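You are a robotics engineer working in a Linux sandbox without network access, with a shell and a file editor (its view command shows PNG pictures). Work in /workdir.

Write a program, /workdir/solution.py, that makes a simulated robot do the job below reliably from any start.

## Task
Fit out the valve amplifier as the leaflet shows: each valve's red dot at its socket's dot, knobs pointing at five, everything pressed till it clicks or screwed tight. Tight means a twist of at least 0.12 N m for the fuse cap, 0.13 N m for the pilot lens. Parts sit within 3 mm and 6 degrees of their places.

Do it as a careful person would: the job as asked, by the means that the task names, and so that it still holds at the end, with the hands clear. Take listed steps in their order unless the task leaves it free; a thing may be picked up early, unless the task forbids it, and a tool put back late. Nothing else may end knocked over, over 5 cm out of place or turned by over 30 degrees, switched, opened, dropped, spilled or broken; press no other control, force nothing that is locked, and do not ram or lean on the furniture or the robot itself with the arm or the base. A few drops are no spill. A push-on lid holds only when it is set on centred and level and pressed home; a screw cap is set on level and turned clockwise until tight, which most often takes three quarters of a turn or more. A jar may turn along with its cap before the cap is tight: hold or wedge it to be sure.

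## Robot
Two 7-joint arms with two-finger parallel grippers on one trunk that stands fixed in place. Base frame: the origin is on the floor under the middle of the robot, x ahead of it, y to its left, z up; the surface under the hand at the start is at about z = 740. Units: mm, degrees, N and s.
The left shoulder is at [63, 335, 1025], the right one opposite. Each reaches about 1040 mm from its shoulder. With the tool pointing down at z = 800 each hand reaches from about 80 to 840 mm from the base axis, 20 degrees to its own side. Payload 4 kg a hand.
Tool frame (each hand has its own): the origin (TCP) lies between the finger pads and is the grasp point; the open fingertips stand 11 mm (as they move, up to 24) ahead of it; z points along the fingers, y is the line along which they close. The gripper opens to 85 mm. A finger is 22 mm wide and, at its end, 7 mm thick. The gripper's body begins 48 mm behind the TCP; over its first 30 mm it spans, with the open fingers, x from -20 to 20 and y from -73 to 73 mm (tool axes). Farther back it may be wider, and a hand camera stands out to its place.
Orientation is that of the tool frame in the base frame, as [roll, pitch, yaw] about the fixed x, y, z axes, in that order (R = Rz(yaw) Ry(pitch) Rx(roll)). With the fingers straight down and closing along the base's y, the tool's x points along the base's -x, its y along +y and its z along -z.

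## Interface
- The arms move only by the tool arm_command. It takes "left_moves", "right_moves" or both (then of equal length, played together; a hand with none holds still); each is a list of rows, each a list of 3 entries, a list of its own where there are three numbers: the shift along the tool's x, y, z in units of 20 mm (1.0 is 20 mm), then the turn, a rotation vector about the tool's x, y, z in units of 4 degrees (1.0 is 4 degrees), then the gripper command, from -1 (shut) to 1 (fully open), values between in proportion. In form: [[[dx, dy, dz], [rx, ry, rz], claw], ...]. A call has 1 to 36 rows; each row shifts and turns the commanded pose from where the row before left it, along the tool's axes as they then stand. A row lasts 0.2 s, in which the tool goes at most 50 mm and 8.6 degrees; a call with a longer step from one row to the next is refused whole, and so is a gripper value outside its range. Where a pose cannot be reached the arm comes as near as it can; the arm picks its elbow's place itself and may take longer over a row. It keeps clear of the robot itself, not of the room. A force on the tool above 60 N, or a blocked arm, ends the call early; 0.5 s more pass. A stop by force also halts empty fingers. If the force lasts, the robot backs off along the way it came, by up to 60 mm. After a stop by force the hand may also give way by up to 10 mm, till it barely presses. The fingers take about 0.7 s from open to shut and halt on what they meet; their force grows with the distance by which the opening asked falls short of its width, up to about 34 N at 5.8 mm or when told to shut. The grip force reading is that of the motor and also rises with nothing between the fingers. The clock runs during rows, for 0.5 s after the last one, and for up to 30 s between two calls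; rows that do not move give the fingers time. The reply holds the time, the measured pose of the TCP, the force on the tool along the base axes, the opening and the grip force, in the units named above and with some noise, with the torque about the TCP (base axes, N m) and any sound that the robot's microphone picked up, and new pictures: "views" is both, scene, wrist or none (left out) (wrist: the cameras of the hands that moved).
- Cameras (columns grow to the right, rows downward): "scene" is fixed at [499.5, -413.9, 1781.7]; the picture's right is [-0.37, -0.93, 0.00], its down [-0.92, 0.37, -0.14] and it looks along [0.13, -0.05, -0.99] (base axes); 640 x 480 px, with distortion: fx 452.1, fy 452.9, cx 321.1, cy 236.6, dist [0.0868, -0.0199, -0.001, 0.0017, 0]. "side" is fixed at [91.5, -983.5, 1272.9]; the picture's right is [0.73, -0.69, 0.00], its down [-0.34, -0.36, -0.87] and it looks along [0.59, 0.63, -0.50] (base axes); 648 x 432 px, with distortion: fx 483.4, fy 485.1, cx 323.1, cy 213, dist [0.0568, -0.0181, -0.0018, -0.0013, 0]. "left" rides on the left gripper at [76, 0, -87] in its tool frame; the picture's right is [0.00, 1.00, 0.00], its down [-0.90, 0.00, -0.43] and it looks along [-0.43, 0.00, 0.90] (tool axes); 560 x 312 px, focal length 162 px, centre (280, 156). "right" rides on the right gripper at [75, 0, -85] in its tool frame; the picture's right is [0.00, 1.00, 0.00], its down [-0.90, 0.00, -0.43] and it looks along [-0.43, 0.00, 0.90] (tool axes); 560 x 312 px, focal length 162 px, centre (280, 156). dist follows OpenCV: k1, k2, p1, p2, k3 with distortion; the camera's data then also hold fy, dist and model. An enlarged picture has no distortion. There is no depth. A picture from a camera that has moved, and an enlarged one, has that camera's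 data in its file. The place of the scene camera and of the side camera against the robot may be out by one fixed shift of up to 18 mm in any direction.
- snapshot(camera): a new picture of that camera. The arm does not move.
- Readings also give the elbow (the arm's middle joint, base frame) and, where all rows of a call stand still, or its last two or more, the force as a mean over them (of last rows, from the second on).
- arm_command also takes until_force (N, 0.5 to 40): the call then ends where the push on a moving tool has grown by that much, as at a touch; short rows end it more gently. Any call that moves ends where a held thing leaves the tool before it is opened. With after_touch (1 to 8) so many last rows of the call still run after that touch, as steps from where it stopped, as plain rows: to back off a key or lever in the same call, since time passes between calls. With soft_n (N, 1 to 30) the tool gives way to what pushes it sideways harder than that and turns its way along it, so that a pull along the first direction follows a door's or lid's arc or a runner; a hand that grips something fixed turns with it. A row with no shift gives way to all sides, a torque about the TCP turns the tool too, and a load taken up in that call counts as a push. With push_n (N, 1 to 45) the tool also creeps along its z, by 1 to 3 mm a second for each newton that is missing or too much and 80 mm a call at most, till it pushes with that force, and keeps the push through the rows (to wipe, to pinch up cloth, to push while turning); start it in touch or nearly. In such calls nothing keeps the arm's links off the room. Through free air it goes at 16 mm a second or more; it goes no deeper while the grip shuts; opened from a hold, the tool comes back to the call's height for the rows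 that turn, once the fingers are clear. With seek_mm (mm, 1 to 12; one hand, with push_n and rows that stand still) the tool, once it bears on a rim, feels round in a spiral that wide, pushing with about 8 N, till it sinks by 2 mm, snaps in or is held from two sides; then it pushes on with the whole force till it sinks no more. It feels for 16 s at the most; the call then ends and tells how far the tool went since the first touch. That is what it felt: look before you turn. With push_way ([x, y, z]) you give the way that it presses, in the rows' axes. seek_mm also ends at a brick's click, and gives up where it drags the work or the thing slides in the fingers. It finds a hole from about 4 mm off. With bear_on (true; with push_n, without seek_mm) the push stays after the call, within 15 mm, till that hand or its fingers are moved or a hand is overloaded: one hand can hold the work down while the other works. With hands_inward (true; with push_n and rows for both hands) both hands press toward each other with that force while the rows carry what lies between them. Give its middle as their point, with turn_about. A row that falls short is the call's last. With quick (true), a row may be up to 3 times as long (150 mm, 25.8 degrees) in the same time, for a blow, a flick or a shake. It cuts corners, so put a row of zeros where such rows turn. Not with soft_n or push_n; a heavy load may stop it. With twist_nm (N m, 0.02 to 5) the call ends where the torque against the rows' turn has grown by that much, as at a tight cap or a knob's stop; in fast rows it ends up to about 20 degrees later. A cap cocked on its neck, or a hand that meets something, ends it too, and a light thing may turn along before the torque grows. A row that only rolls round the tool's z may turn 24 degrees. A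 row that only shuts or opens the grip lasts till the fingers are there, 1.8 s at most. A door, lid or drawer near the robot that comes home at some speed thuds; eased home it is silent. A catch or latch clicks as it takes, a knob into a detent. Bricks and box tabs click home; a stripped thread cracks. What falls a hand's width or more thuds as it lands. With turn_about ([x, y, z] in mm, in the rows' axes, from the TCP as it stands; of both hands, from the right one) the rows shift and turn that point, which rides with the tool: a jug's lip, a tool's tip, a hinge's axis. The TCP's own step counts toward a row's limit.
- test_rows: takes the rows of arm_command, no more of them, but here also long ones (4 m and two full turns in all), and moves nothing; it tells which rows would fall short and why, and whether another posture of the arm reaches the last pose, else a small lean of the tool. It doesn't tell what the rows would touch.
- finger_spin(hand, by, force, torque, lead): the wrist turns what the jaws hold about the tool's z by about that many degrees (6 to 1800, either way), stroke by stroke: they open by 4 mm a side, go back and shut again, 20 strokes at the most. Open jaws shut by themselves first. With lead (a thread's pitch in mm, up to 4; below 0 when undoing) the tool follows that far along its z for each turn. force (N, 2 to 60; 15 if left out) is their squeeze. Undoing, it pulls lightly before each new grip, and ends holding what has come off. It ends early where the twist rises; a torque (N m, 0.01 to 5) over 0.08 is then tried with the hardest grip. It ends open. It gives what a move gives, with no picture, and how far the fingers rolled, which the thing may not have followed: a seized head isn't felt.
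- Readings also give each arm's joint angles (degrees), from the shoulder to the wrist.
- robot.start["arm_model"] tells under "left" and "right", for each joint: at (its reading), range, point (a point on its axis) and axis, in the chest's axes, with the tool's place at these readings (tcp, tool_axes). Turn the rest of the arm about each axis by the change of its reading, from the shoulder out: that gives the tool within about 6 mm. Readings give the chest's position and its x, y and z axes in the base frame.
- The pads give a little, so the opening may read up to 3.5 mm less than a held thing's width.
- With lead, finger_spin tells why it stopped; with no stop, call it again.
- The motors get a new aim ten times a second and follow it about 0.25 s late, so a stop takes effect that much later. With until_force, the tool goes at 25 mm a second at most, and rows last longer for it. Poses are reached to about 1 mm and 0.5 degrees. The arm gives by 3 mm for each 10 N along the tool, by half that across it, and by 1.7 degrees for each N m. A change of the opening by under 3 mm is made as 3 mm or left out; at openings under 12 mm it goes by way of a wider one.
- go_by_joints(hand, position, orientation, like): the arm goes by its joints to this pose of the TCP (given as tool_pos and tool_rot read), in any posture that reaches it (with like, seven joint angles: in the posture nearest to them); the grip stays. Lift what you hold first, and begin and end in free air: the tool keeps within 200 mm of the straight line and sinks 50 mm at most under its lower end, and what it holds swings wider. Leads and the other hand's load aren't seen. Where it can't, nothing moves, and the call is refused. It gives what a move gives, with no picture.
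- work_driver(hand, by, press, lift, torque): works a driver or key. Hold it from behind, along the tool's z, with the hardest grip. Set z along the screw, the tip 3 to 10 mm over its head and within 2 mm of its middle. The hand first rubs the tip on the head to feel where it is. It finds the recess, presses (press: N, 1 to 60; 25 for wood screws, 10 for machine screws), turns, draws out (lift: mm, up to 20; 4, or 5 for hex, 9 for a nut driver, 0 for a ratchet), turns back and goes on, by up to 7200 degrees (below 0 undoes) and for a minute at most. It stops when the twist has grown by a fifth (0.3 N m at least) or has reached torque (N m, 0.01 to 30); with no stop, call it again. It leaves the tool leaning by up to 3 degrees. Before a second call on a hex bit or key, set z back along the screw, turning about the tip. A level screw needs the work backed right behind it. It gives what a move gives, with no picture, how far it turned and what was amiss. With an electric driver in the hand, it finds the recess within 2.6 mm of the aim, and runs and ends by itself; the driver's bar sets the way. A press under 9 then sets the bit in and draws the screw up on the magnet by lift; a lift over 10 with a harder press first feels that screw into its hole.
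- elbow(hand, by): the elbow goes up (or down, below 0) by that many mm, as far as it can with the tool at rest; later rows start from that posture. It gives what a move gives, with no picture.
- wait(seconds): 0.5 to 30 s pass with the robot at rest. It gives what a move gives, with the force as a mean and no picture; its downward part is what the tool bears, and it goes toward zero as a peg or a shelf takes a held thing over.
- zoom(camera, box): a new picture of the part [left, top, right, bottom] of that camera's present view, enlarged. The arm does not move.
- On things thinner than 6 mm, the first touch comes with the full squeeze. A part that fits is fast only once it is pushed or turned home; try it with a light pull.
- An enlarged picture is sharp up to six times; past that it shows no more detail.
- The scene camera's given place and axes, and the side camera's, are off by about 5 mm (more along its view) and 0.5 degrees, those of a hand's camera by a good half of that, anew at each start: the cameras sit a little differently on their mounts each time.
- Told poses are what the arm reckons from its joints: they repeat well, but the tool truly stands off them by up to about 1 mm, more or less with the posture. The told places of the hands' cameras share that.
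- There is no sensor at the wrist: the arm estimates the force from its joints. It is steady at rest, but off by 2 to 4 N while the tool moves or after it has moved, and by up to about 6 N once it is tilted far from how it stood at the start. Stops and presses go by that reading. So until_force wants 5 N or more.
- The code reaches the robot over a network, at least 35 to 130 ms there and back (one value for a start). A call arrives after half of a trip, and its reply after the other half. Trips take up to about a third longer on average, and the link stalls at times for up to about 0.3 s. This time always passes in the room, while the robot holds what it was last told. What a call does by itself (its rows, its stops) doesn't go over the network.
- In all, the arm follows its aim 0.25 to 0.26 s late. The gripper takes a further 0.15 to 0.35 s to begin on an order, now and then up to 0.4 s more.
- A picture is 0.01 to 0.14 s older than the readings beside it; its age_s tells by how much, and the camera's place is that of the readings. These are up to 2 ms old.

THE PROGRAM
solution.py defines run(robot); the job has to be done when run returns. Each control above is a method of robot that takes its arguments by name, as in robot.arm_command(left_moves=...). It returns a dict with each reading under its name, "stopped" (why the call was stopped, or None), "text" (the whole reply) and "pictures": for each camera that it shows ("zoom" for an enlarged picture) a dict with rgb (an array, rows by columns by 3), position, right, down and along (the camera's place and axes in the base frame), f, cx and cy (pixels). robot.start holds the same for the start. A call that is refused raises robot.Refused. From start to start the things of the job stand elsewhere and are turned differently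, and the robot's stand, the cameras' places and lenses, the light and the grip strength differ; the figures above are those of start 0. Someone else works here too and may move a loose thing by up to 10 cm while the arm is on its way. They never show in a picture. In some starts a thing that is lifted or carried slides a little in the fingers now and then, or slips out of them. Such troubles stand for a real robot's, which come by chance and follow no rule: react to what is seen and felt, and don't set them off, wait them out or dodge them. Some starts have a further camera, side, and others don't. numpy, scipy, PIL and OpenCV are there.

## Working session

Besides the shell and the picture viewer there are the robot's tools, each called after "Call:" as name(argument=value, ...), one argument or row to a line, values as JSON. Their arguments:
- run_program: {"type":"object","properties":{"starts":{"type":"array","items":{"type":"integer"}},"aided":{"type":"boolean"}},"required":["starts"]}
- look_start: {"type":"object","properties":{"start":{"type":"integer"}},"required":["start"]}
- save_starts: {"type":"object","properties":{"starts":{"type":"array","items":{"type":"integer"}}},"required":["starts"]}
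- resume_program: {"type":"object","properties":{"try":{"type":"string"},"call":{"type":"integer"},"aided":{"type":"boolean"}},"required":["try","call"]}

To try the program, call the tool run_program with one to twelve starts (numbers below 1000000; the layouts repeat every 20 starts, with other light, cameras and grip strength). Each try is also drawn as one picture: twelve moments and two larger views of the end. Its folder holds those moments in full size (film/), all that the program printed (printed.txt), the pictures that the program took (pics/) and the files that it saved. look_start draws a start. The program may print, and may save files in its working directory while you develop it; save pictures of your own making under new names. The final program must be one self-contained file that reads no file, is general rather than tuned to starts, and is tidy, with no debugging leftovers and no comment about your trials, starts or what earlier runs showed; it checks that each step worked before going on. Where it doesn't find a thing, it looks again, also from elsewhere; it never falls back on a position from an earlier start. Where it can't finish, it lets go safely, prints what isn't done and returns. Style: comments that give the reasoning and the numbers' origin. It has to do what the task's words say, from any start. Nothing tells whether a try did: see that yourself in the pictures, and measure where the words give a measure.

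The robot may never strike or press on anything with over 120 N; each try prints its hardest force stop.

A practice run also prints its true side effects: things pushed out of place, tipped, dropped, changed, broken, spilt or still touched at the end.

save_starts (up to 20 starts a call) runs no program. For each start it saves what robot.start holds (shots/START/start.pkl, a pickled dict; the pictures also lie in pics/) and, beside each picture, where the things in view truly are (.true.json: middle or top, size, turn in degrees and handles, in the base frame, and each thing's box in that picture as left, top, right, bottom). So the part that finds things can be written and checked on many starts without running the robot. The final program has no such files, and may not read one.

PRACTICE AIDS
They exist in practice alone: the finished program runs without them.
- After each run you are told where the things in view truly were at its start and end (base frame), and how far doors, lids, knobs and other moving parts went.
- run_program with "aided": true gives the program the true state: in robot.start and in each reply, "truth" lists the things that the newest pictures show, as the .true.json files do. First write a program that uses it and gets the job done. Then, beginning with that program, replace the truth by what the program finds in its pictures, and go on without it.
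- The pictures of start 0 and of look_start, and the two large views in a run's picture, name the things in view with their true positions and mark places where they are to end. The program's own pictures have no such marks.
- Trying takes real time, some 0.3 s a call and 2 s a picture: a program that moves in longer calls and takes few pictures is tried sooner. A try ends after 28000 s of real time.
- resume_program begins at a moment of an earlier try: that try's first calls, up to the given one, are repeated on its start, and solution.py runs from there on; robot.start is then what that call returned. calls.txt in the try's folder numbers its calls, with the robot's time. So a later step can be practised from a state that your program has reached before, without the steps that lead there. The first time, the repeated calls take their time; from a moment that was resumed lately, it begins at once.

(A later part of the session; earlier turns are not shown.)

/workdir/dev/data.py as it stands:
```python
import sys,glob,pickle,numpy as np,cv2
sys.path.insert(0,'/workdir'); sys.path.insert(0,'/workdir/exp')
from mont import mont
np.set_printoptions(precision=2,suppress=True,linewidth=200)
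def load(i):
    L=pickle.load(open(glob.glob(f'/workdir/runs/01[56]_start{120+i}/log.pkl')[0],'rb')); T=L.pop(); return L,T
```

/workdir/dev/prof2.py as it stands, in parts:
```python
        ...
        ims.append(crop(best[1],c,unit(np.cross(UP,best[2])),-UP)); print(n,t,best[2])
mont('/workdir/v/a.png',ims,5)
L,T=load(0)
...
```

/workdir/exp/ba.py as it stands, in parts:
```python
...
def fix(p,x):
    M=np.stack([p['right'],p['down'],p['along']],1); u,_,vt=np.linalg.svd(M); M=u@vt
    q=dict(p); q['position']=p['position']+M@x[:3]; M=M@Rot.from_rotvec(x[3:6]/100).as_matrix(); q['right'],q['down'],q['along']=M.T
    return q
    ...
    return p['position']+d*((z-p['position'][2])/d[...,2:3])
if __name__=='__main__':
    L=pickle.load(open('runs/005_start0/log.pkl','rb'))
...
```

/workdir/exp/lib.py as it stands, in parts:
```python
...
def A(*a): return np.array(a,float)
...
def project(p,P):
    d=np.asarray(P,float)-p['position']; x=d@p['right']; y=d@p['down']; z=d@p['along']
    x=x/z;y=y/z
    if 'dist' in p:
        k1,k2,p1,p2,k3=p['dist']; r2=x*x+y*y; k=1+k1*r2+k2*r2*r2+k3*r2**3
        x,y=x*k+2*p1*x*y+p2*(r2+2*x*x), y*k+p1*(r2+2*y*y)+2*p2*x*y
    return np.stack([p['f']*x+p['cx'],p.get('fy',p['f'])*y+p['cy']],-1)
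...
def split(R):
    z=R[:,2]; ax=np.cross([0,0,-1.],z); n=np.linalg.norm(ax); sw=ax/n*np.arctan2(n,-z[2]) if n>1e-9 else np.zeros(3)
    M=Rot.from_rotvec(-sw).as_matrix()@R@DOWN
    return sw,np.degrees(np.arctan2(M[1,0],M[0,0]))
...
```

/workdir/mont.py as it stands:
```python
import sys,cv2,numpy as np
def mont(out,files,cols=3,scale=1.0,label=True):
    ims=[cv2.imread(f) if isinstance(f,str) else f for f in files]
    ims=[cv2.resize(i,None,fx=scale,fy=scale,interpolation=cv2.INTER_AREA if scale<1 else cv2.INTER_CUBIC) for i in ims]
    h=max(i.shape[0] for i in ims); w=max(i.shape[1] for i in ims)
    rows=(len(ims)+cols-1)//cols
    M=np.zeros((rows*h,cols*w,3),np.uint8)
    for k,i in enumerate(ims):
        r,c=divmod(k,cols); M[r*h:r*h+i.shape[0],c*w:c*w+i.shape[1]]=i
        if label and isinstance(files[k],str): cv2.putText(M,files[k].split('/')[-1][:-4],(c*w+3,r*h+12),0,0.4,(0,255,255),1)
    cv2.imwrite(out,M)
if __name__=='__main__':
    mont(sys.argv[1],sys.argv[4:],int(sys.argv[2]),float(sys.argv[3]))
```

View /workdir/start0/pics/000_scene.png

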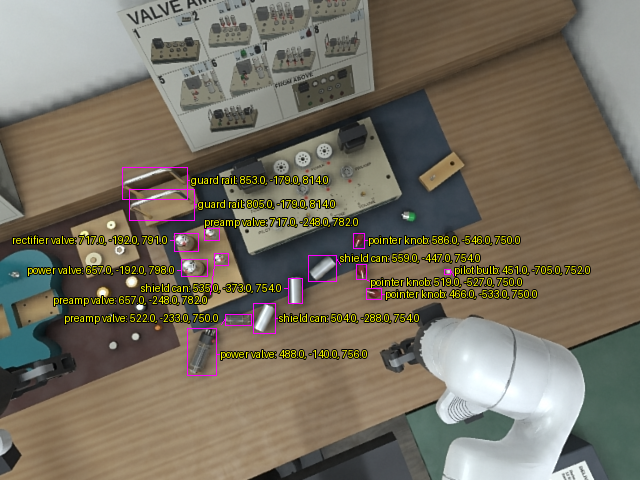

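```bash
cd /workdir/dev; cat > ov.py <<'EOF'
from data import *
from ba import *
cal=pickle.load(open('cal.pkl','rb'))
def ortho(P,z,s=1.0,box=(330,900,-900,-20)):
    xs=np.arange(box[1],box[0],-s); ys=np.arange(box[3],box[2],-s); X,Y=np.meshgrid(xs,ys,indexing='ij')
    W=np.stack([X,Y,X*0+z],-1); out=np.zeros(X.shape+(3,),np.uint8); best=np.full(X.shape,1e9)
    for p in P:
        uv=(project(p,W)-.5).astype(np.float32); ok=(uv[...,0]>0)&(uv[...,0]<559)&(uv[...,1]>0)&(uv[...,1]<311)
        d=np.linalg.norm(W-p['position'],axis=-1); m=ok&(d<best); best[m]=d[m]
        out[m]=cv2.remap(p['rgb'],uv[...,0],uv[...,1],cv2.INTER_LINEAR)[m]
    return out
if __name__=='__main__':
  ims=[]
  for i in map(int,sys.argv[1:]):
    L,T=load(i); P=[fix(p,cal[i]) for p in L if p['tag'].startswith('survey')]
    o=ortho(P,755)[:,:,::-1].copy(); cv2.putText(o,str(i),(5,30),0,1,(0,255,255),2); ims.append(o)
  mont('/workdir/v/a.png',ims,2)
EOF
python3 ov.py 0 1 2 3 4 5; cp ../v/a.png ../v/o1.png;python3 ov.py 6 7 8 9 10 11; cp ../v/a.png ../v/o2.png; python3 ov.py 12 13 14 15 16 17; cp ../v/a.png ../v/o3.png; python3 ov.py 18 19;  cp ../v/a.png ../v/o4.png
python3 - <<'EOF'
from data import *
for i in range(20):
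    L,T=load(i)
    print(i,'; '.join('%s %d,%d,%d t%d'%(t['name'].split()[0][:4] if 'fuse' not in t['name'] and 'pilot' not in t['name'] else t['name'][-4:],*t['centre'],t['tilt']) for t in sorted(T,key=lambda t:t['name']) if any(k in t['name'] for k in ('valve','can','pointer','pilot','fuse','rail'))))
EOF
```

```text
0  cap 522,-744,750 t0; fuse 659,-757,760 t0; guar 805,-179,814 t0; guar 853,-180,814 t0; bulb 451,-706,752 t0; lens 593,-678,752 t90; poin 519,-527,750 t0; poin 586,-546,750 t0; poin 466,-533,750 t0; powe 657,-192,798 t0; powe 488,-140,756 t92; prea 716,-248,782 t0; prea 656,-248,782 t0; prea 522,-233,750 t91; rect 717,-192,791 t0; shie 535,-373,754 t90; shie 504,-288,754 t90; shie 559,-447,754 t90
1  cap 578,-416,750 t0; fuse 605,-702,760 t0; guar 774,-175,814 t0; guar 820,-189,814 t0; bulb 651,-697,752 t0; lens 807,-781,752 t90; poin 569,-486,750 t0; poin 512,-533,750 t0; poin 599,-549,750 t0; powe 610,-180,798 t0; powe 552,-131,756 t90; prea 709,-248,750 t91; prea 608,-236,782 t0; prea 495,-206,750 t91; rect 638,-114,756 t92; shie 494,-375,754 t90; shie 578,-353,754 t90; shie 475,-612,754 t90
2 fuse 576,-702,760 t0; guar 713,-211,814 t0; guar 761,-206,814 t0; bulb 474,-681,752 t0; lens 685,-879,752 t90; poin 492,-587,750 t0; poin 572,-609,750 t0; poin 415,-580,750 t0; powe 562,-117,756 t92; powe 451,-189,756 t92; prea 592,-294,750 t91; prea 562,-247,782 t0; prea 484,-283,750 t91; rect 624,-153,756 t93; shie 587,-435,754 t90; shie 443,-420,754 t90; shie 592,-508,754 t90
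3  cap 474,-553,750 t0; fuse 626,-714,760 t0; guar 794,-208,814 t0; guar 841,-199,814 t0; bulb 565,-598,752 t0; lens 403,-679,752 t90; poin 483,-480,750 t0; poin 608,-637,750 t0; poin 493,-715,750 t0; powe 646,-193,798 t0; powe 474,-172,756 t92; prea 707,-248,782 t0; prea 647,-249,782 t0; prea 508,-273,750 t91; rect 661,-129,756 t92; shie 607,-539,754 t90; shie 549,-498,754 t90; shie 564,-406,754 t90
4  cap 473,-843,750 t0; fuse 700,-715,760 t0; guar 805,-217,814 t0; guar 853,-219,814 t0; bulb 425,-678,752 t0; lens 511,-749,752 t90; poin 532,-572,750 t0; poin 562,-520,750 t0; poin 505,-680,750 t0; powe 645,-189,798 t0; powe 383,-274,756 t92; powe 697,-175,776 t92; prea 746,-220,750 t91; prea 627,-293,750 t91; prea 485,-271,750 t91; rect 657,-124,756 t94; shie 582,-450,754 t90; shie 479,-217,754 t90; shie 569,-369,754 t90
5 fuse 778,-784,760 t0; guar 788,-195,814 t0; guar 836,-194,814 t0; bulb 579,-443,752 t0; lens 419,-588,752 t90; poin 452,-509,750 t0; poin 601,-588,750 t0; poin 619,-713,750 t0; powe 645,-189,798 t0; powe 481,-315,756 t92; prea 705,-245,782 t0; prea 645,-245,782 t0; prea 426,-348,750 t91; rect 674,-107,756 t94; shie 499,-624,754 t90; shie 602,-379,754 t90; shie 445,-403,754 t90
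6  cap 487,-805,750 t0; fuse 601,-718,760 t0; guar 804,-198,814 t0; guar 852,-197,814 t0; bulb 488,-667,752 t0; lens 585,-634,752 t90; poin 521,-575,750 t0; poin 579,-561,750 t0; poin 442,-546,750 t0; powe 642,-128,756 t92; powe 518,-111,756 t92; prea 721,-260,782 t0; prea 661,-258,782 t0; prea 496,-220,750 t91; rect 716,-98,756 t94; shie 562,-409,754 t90; shie 495,-318,754 t90; shie 577,-476,754 t90
7  cap 612,-502,750 t0; fuse 588,-732,760 t0; guar 788,-178,814 t0; guar 836,-173,814 t0; bulb 720,-791,752 t0; lens 460,-760,752 t90; poin 487,-476,750 t0; poin 576,-626,750 t0; poin 492,-534,750 t0; powe 659,-125,756 t92; powe 528,-120,756 t92; prea 714,-297,750 t91; prea 645,-245,782 t0; prea 593,-321,750 t91; rect 705,-189,791 t0; shie 578,-396,754 t90; shie 376,-248,754 t90; shie 493,-336,754 t90
8  cap 787,-865,750 t0; fuse 597,-740,760 t0; guar 779,-192,814 t0; guar 827,-199,814 t0; bulb 621,-684,752 t0; lens 660,-707,752 t90; poin 530,-421,750 t0; poin 582,-508,750 t0; poin 515,-560,750 t0; powe 668,-127,756 t92; powe 499,-121,756 t92; prea 705,-245,782 t0; prea 644,-287,750 t91; prea 540,-210,750 t91; rect 671,-72,756 t93; shie 429,-299,754 t90; shie 535,-343,754 t90; shie 573,-635,754 t90
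9  cap 605,-468,750 t0; fuse 719,-710,760 t0; guar 788,-199,814 t0; guar 836,-196,814 t0; bulb 526,-681,752 t0; lens 429,-719,752 t90; poin 481,-592,750 t0; poin 540,-609,750 t0; poin 555,-545,750 t0; powe 645,-189,798 t0; powe 431,-230,756 t92; prea 717,-290,750 t91; prea 653,-291,750 t91; prea 527,-304,750 t91; rect 688,-115,756 t94; shie 536,-462,754 t90; shie 447,-456,754 t90; shie 592,-392,754 t90
10  cap 487,-582,750 t0; fuse 572,-736,760 t0; guar 782,-196,814 t0; guar 830,-201,814 t0; bulb 794,-811,752 t0; lens 589,-605,752 t90; poin 478,-410,750 t0; poin 514,-484,750 t0; poin 429,-541,750 t0; powe 667,-113,756 t92; powe 475,-199,756 t92; prea 705,-245,782 t0; prea 645,-245,782 t0; prea 471,-263,750 t91; rect 705,-189,791 t0; shie 507,-299,754 t90; shie 599,-320,754 t90; shie 594,-394,754 t90
11  cap 544,-493,750 t0; fuse 675,-734,760 t0; guar 781,-177,814 t0; guar 828,-187,814 t0; bulb 614,-609,752 t0; lens 646,-869,752 t90; poin 450,-482,750 t0; poin 531,-592,750 t0; poin 577,-730,750 t0; powe 603,-158,798 t0; powe 544,-146,798 t0; prea 705,-231,750 t91; prea 592,-213,782 t0; prea 494,-158,750 t91; rect 662,-169,791 t0; shie 566,-322,754 t90; shie 446,-594,754 t90; shie 457,-346,754 t90
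12 fuse 610,-735,760 t0; guar 756,-219,814 t0; guar 800,-201,814 t0; bulb 451,-473,752 t0; lens 609,-869,752 t90; poin 593,-520,750 t0; poin 572,-626,750 t0; poin 456,-617,750 t0; powe 590,-184,798 t0; powe 533,-168,798 t0; prea 679,-248,750 t91; prea 575,-238,782 t0; prea 459,-211,750 t91; rect 641,-133,759 t98; shie 578,-366,754 t90; shie 512,-486,754 t90; shie 496,-393,754 t90
13  cap 555,-429,750 t0; fuse 543,-708,760 t0; guar 792,-222,814 t0; guar 840,-222,814 t0; bulb 475,-761,752 t0; lens 522,-496,752 t90; poin 579,-382,750 t0; poin 544,-546,750 t0; poin 473,-541,750 t0; powe 657,-93,756 t91; powe 539,-112,756 t92; prea 749,-243,750 t91; prea 645,-245,782 t0; prea 521,-258,750 t91; rect 688,-108,756 t94; shie 457,-182,754 t90; shie 470,-403,754 t90; shie 574,-315,754 t90
14  cap 446,-777,750 t0; fuse 607,-703,760 t0; guar 793,-168,814 t0; guar 840,-174,814 t0; bulb 719,-804,752 t0; lens 664,-838,752 t90; poin 602,-561,750 t0; poin 467,-564,750 t0; poin 575,-618,750 t0; powe 661,-116,756 t91; powe 503,-183,756 t92; prea 705,-245,782 t0; prea 645,-245,782 t0; prea 597,-289,750 t91; rect 705,-189,791 t0; shie 540,-306,754 t90; shie 480,-377,754 t90; shie 591,-426,754 t90
15  cap 635,-716,750 t0; fuse 686,-771,760 t0; guar 796,-223,814 t0; guar 844,-221,814 t0; bulb 564,-792,752 t0; lens 475,-664,752 t90; poin 446,-465,750 t0; poin 554,-638,750 t0; poin 562,-726,750 t0; powe 662,-145,798 t0; powe 476,-177,756 t92; prea 720,-203,782 t0; prea 629,-295,750 t91; prea 531,-336,750 t91; rect 722,-147,791 t0; shie 428,-313,754 t90; shie 478,-591,754 t90; shie 592,-572,754 t90
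16 fuse 619,-723,760 t0; guar 796,-180,814 t0; guar 844,-177,814 t0; bulb 584,-857,752 t0; lens 805,-725,752 t90; poin 493,-489,750 t0; poin 553,-509,750 t0; poin 480,-617,750 t0; powe 656,-112,756 t92; powe 470,-145,756 t92; prea 703,-286,750 t91; prea 645,-245,782 t0; prea 541,-226,750 t91; rect 705,-189,791 t0; shie 410,-390,754 t90; shie 742,-126,754 t90; shie 602,-323,754 t90
17 fuse 619,-713,760 t0; guar 798,-203,814 t0; guar 845,-191,814 t0; bulb 469,-665,752 t0; lens 597,-646,752 t90; poin 561,-531,750 t0; poin 571,-599,750 t0; poin 462,-514,750 t0; powe 646,-124,756 t92; powe 422,-264,756 t92; prea 712,-259,782 t0; prea 652,-258,782 t0; prea 592,-257,782 t0; rect 721,-141,783 t0; shie 529,-469,754 t90; shie 502,-393,754 t90; shie 573,-345,754 t90
18 fuse 739,-792,760 t0; guar 791,-210,814 t0; guar 839,-210,814 t0; bulb 607,-469,752 t0; lens 440,-731,752 t90; poin 560,-530,750 t0; poin 594,-587,750 t0; poin 573,-727,750 t0; powe 636,-85,756 t90; powe 567,-109,756 t92; prea 705,-245,782 t0; prea 645,-245,782 t0; prea 497,-203,750 t91; rect 730,-139,756 t94; shie 562,-411,754 t90; shie 505,-526,754 t90; shie 463,-416,754 t90
19  cap 597,-581,750 t0; fuse 645,-736,760 t0; guar 791,-180,814 t0; guar 839,-178,814 t0; bulb 769,-845,752 t0; lens 565,-763,752 t90; poin 549,-525,750 t0; poin 569,-653,750 t0; poin 433,-658,750 t0; powe 649,-151,798 t0; powe 505,-233,756 t92; prea 710,-207,782 t0; prea 650,-207,782 t0; prea 592,-265,750 t91; rect 709,-151,791 t0; shie 430,-452,754 t90; shie 472,-358,754 t90; shie 542,-417,754 t90
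```

View /workdir/v/o1.png

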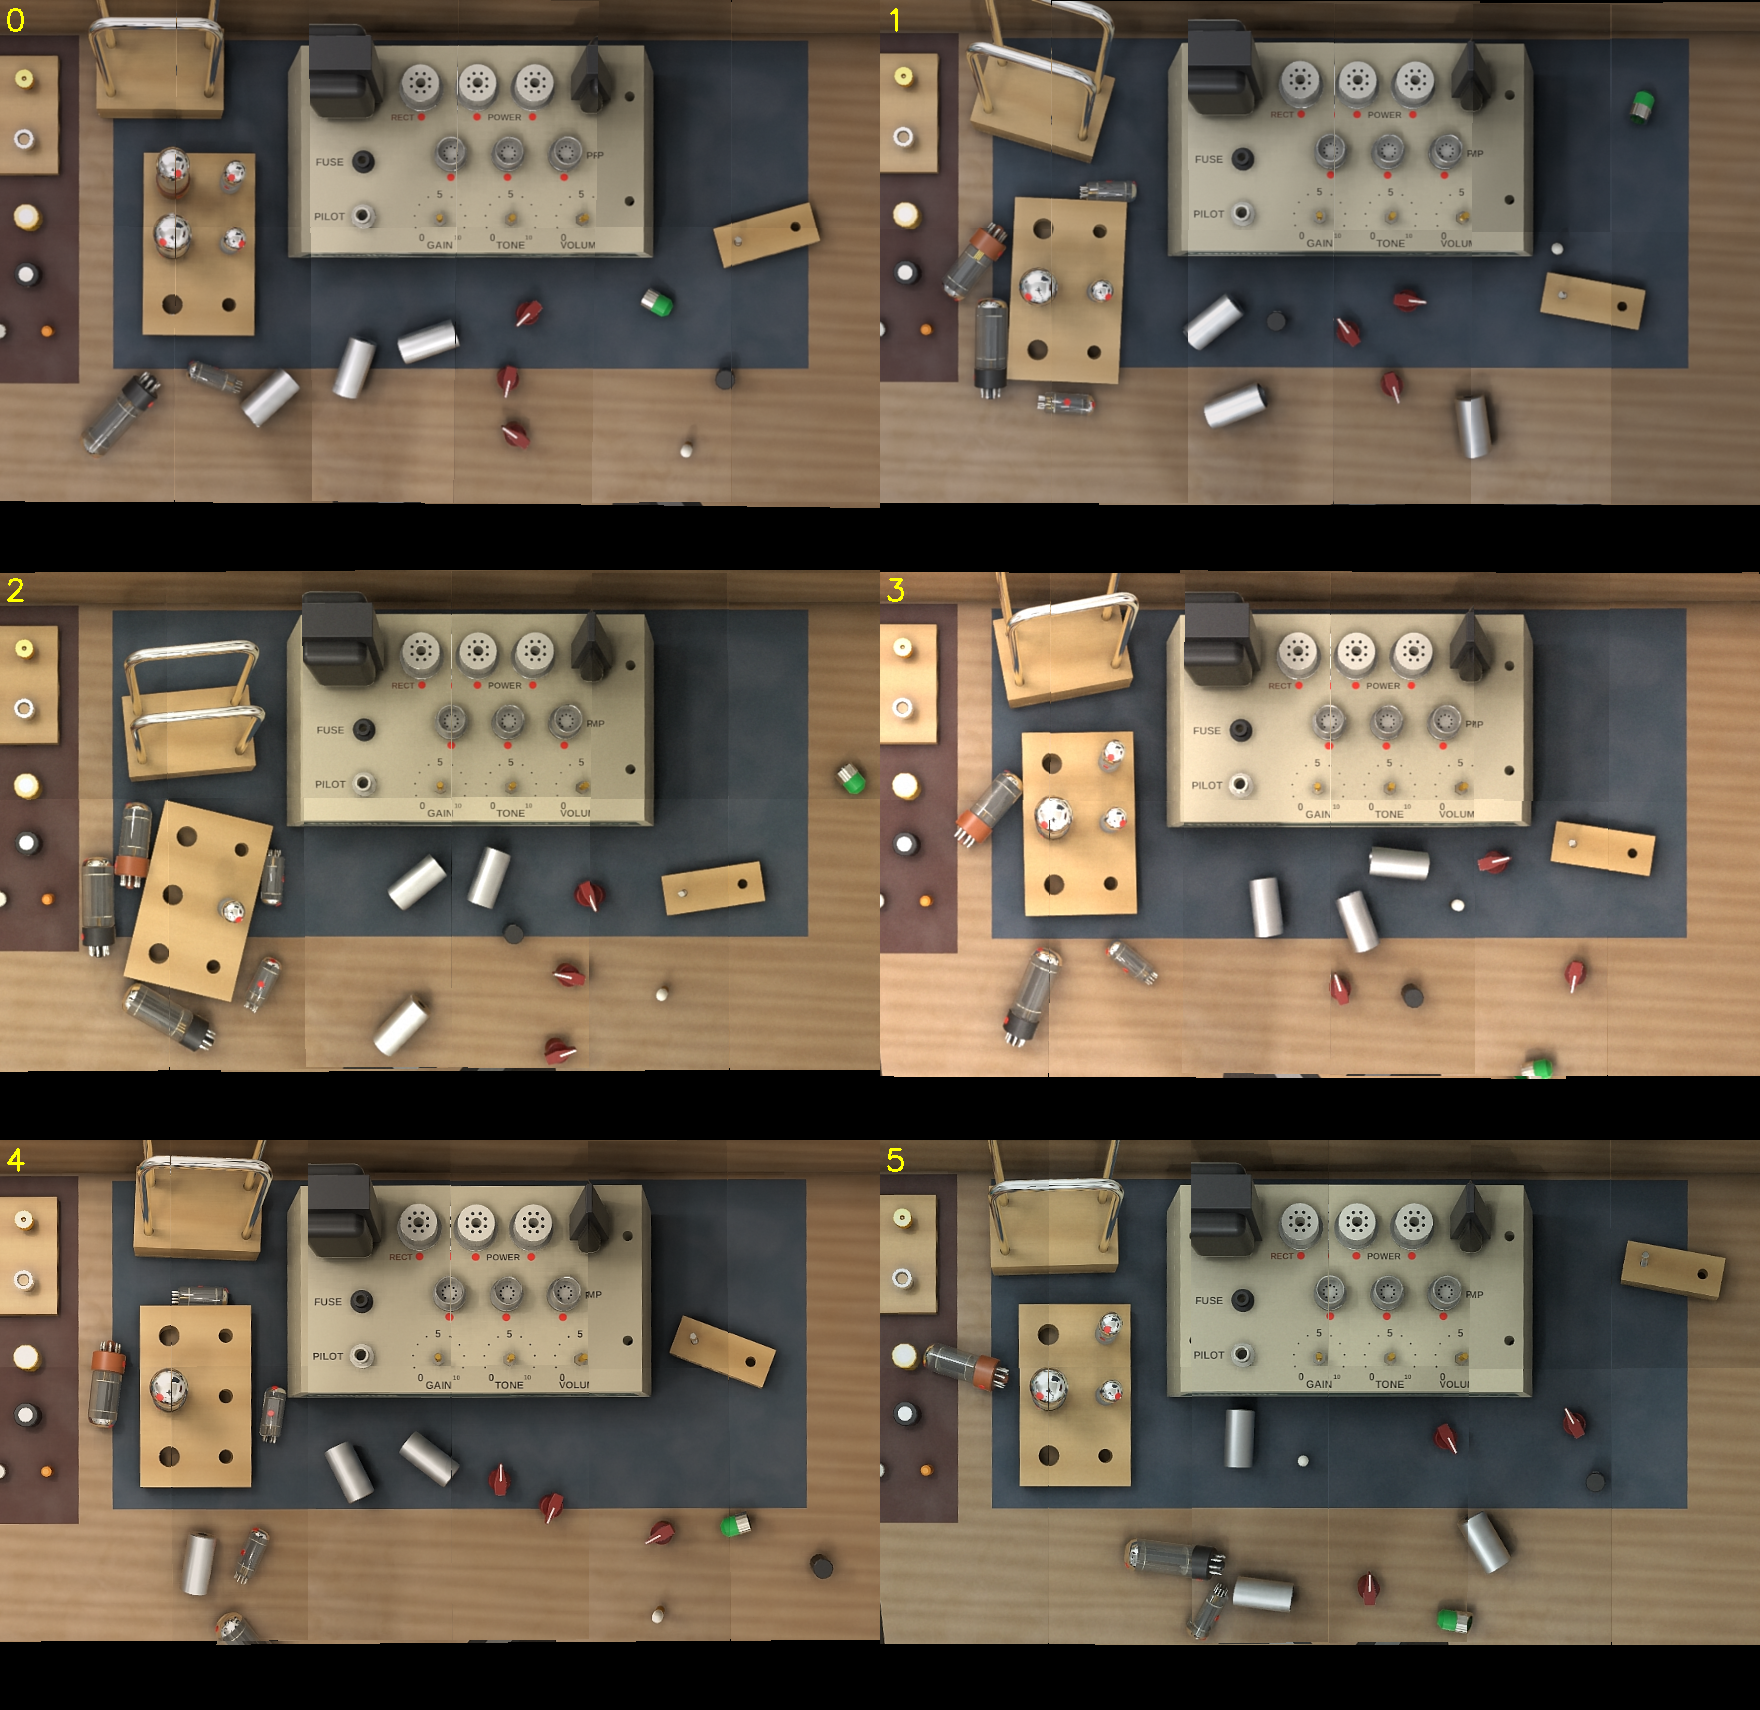

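View /workdir/v/o2.png

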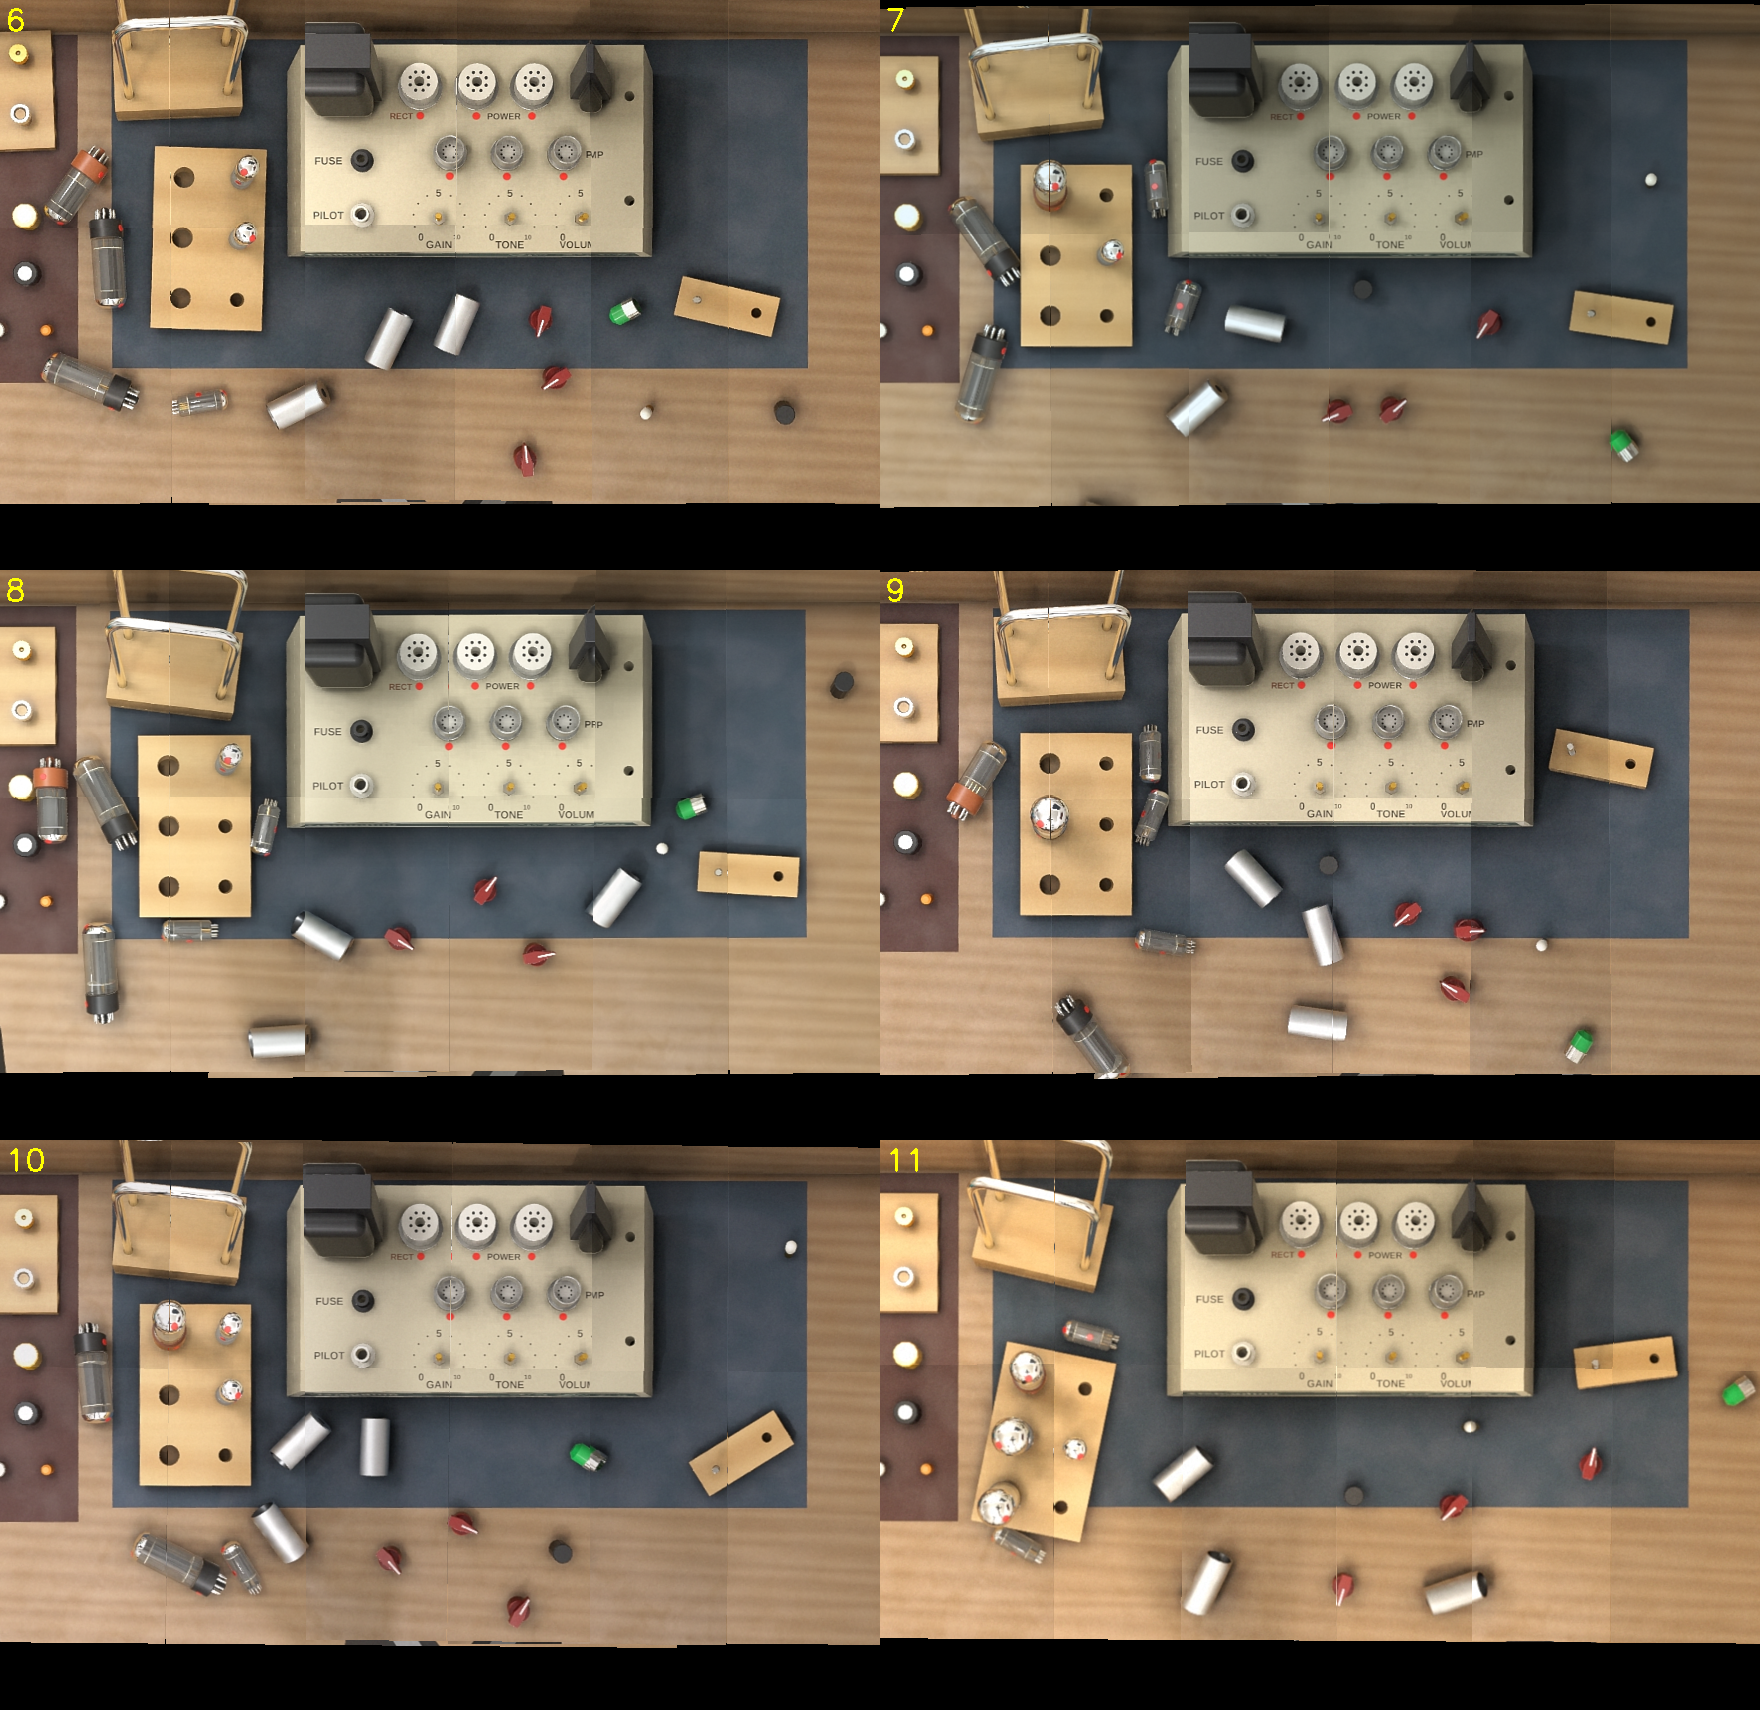

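View /workdir/v/o3.png

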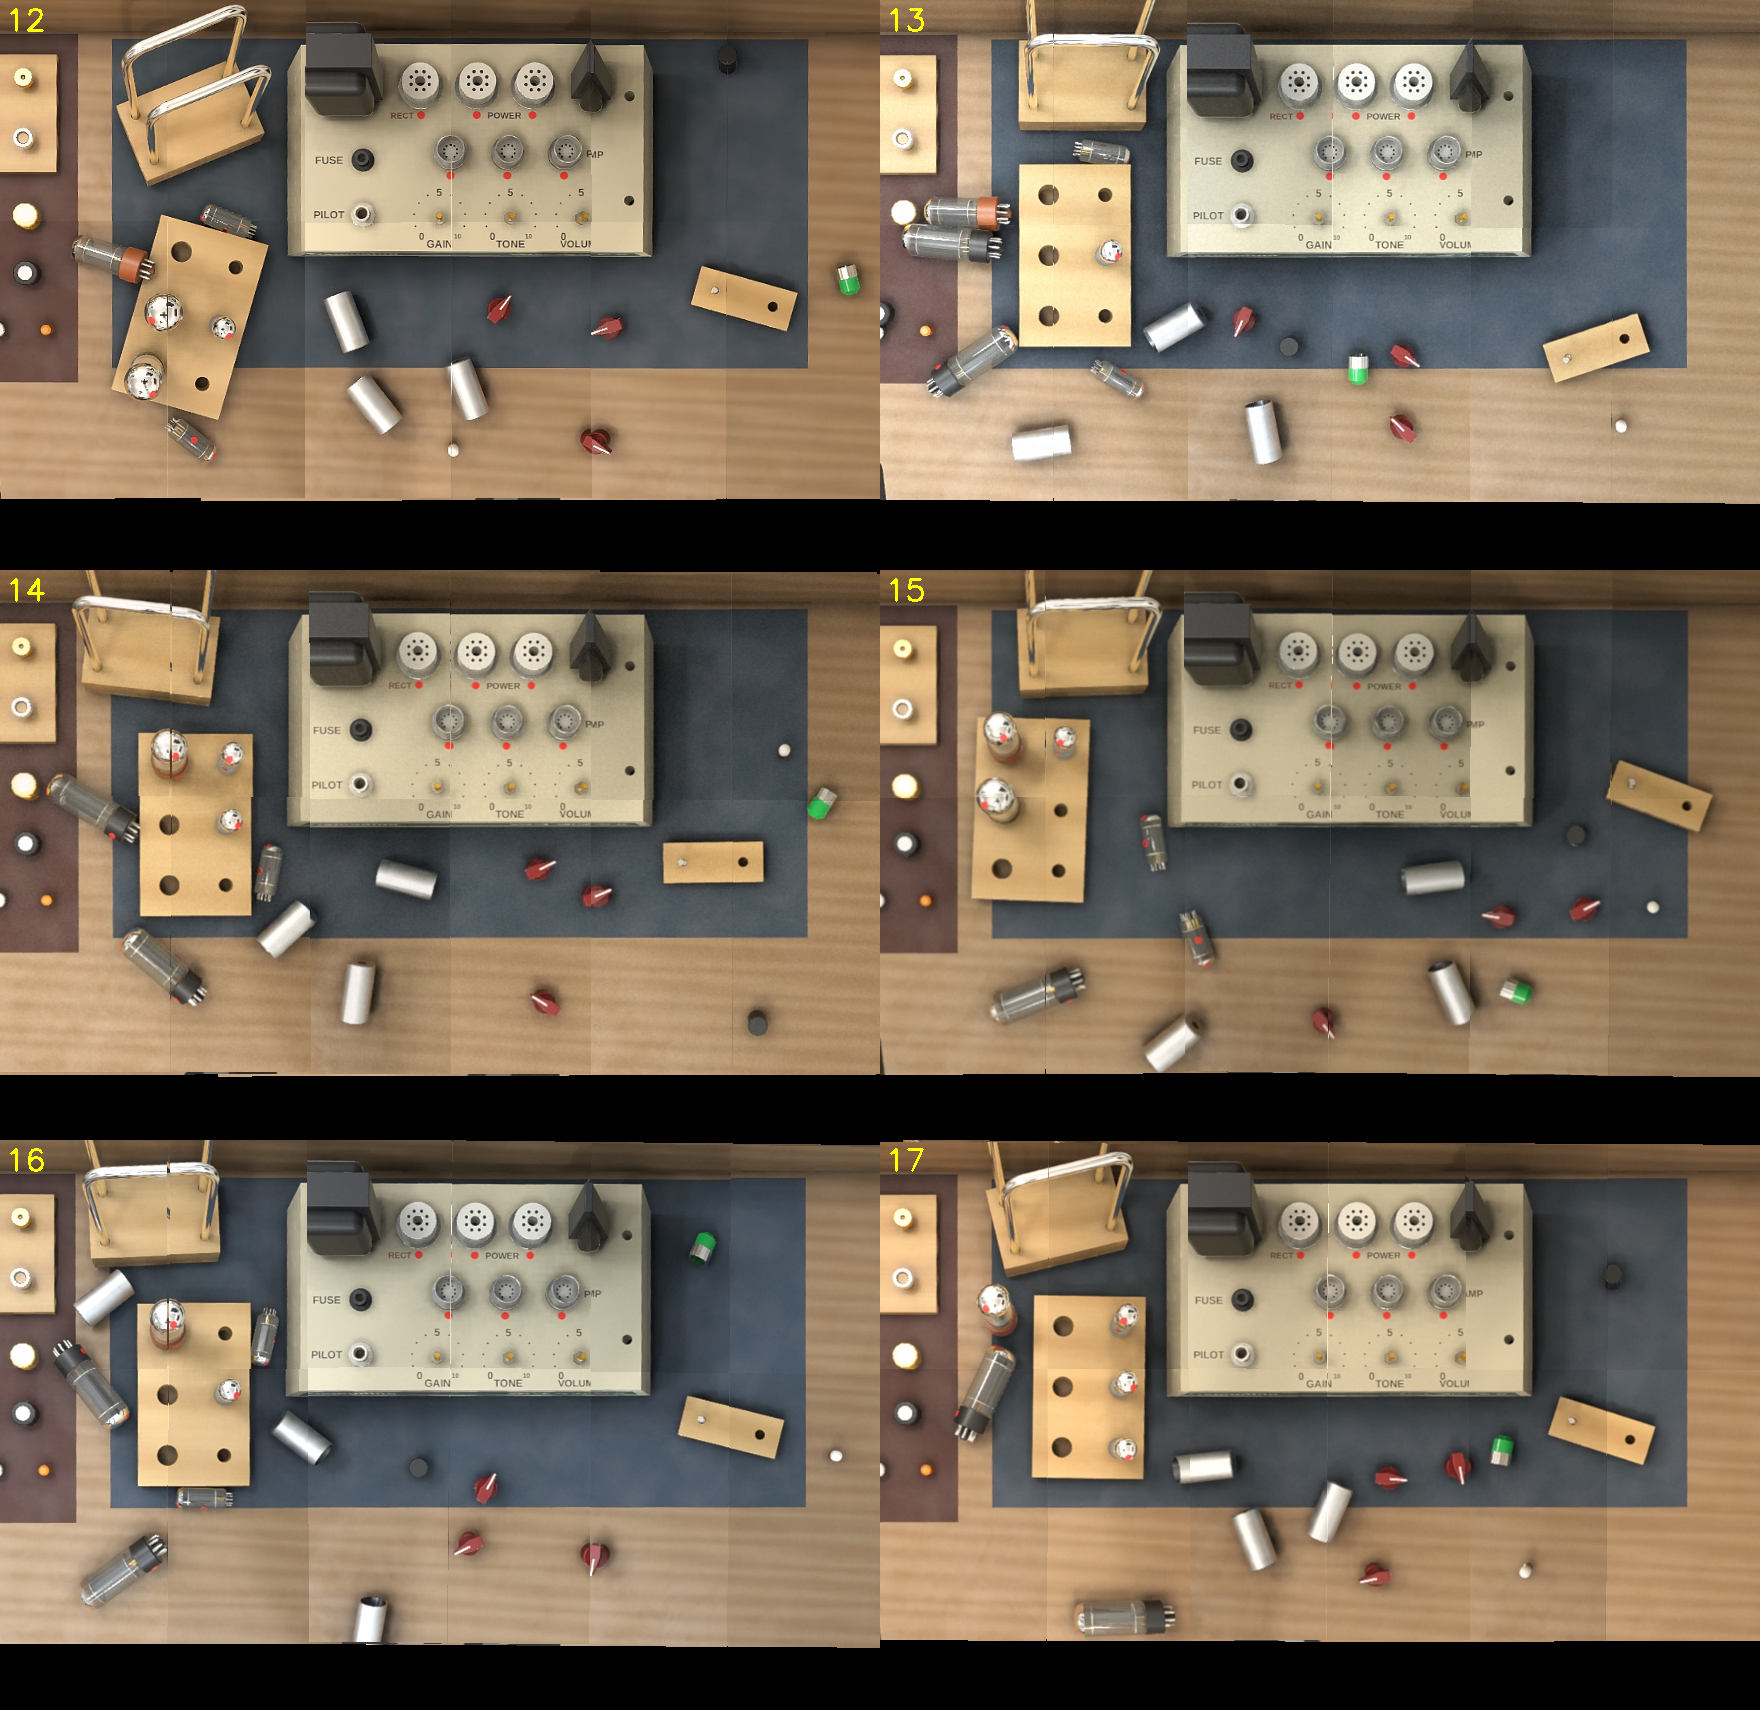

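```bash
cd /workdir/dev; cat > crops.py <<'EOF'
from data import *
from ba import *
cal=pickle.load(open('cal.pkl','rb'))
def crop(p,P,half,n=200):
    u,v=project(p,P); k=p['f']/((P-p['position'])@p['along'])*half*2/n
    M=np.array([[k,0,u-.5-k*n/2],[0,k,v-.5-k*n/2]])
    return cv2.warpAffine(p['rgb'],M,(n,n),flags=cv2.WARP_INVERSE_MAP|cv2.INTER_CUBIC)[:,:,::-1].copy()
if __name__=='__main__':
  ims=[]
  for i in (0,3,7,13):
    L,T=load(i)
    got={}
    for p in L:
        if p['tag'].startswith('close') and ('valve' in p['tag']):
            t=p['thing']; key=(t['name'],t['tilt']>45,p['tag'][:6])
            if key in got: continue
            got[key]=crop(fix(p,cal[i]),A(*t['centre'])+[0,0,0 if t['tilt']>45 else 12],36 if 'pre' in t['name'] else 56,170)
    ims+=[got[k] for k in sorted(got)][:10]+[np.zeros((170,170,3),np.uint8)]*(10-min(10,len(got)))
  for i in (0,3,7):
    L,T=load(i); E=[p for p in L if p['tag']=='end']
    ims+=[cv2.resize(p['rgb'][56:256,180:380,::-1],(170,170)) for p in E][:6]+[np.zeros((170,170,3),np.uint8)]*(10-min(6,len(E)))
  mont('/workdir/v/a.png',ims,10)
EOF
python3 crops.py
```

```text
(no output)
```

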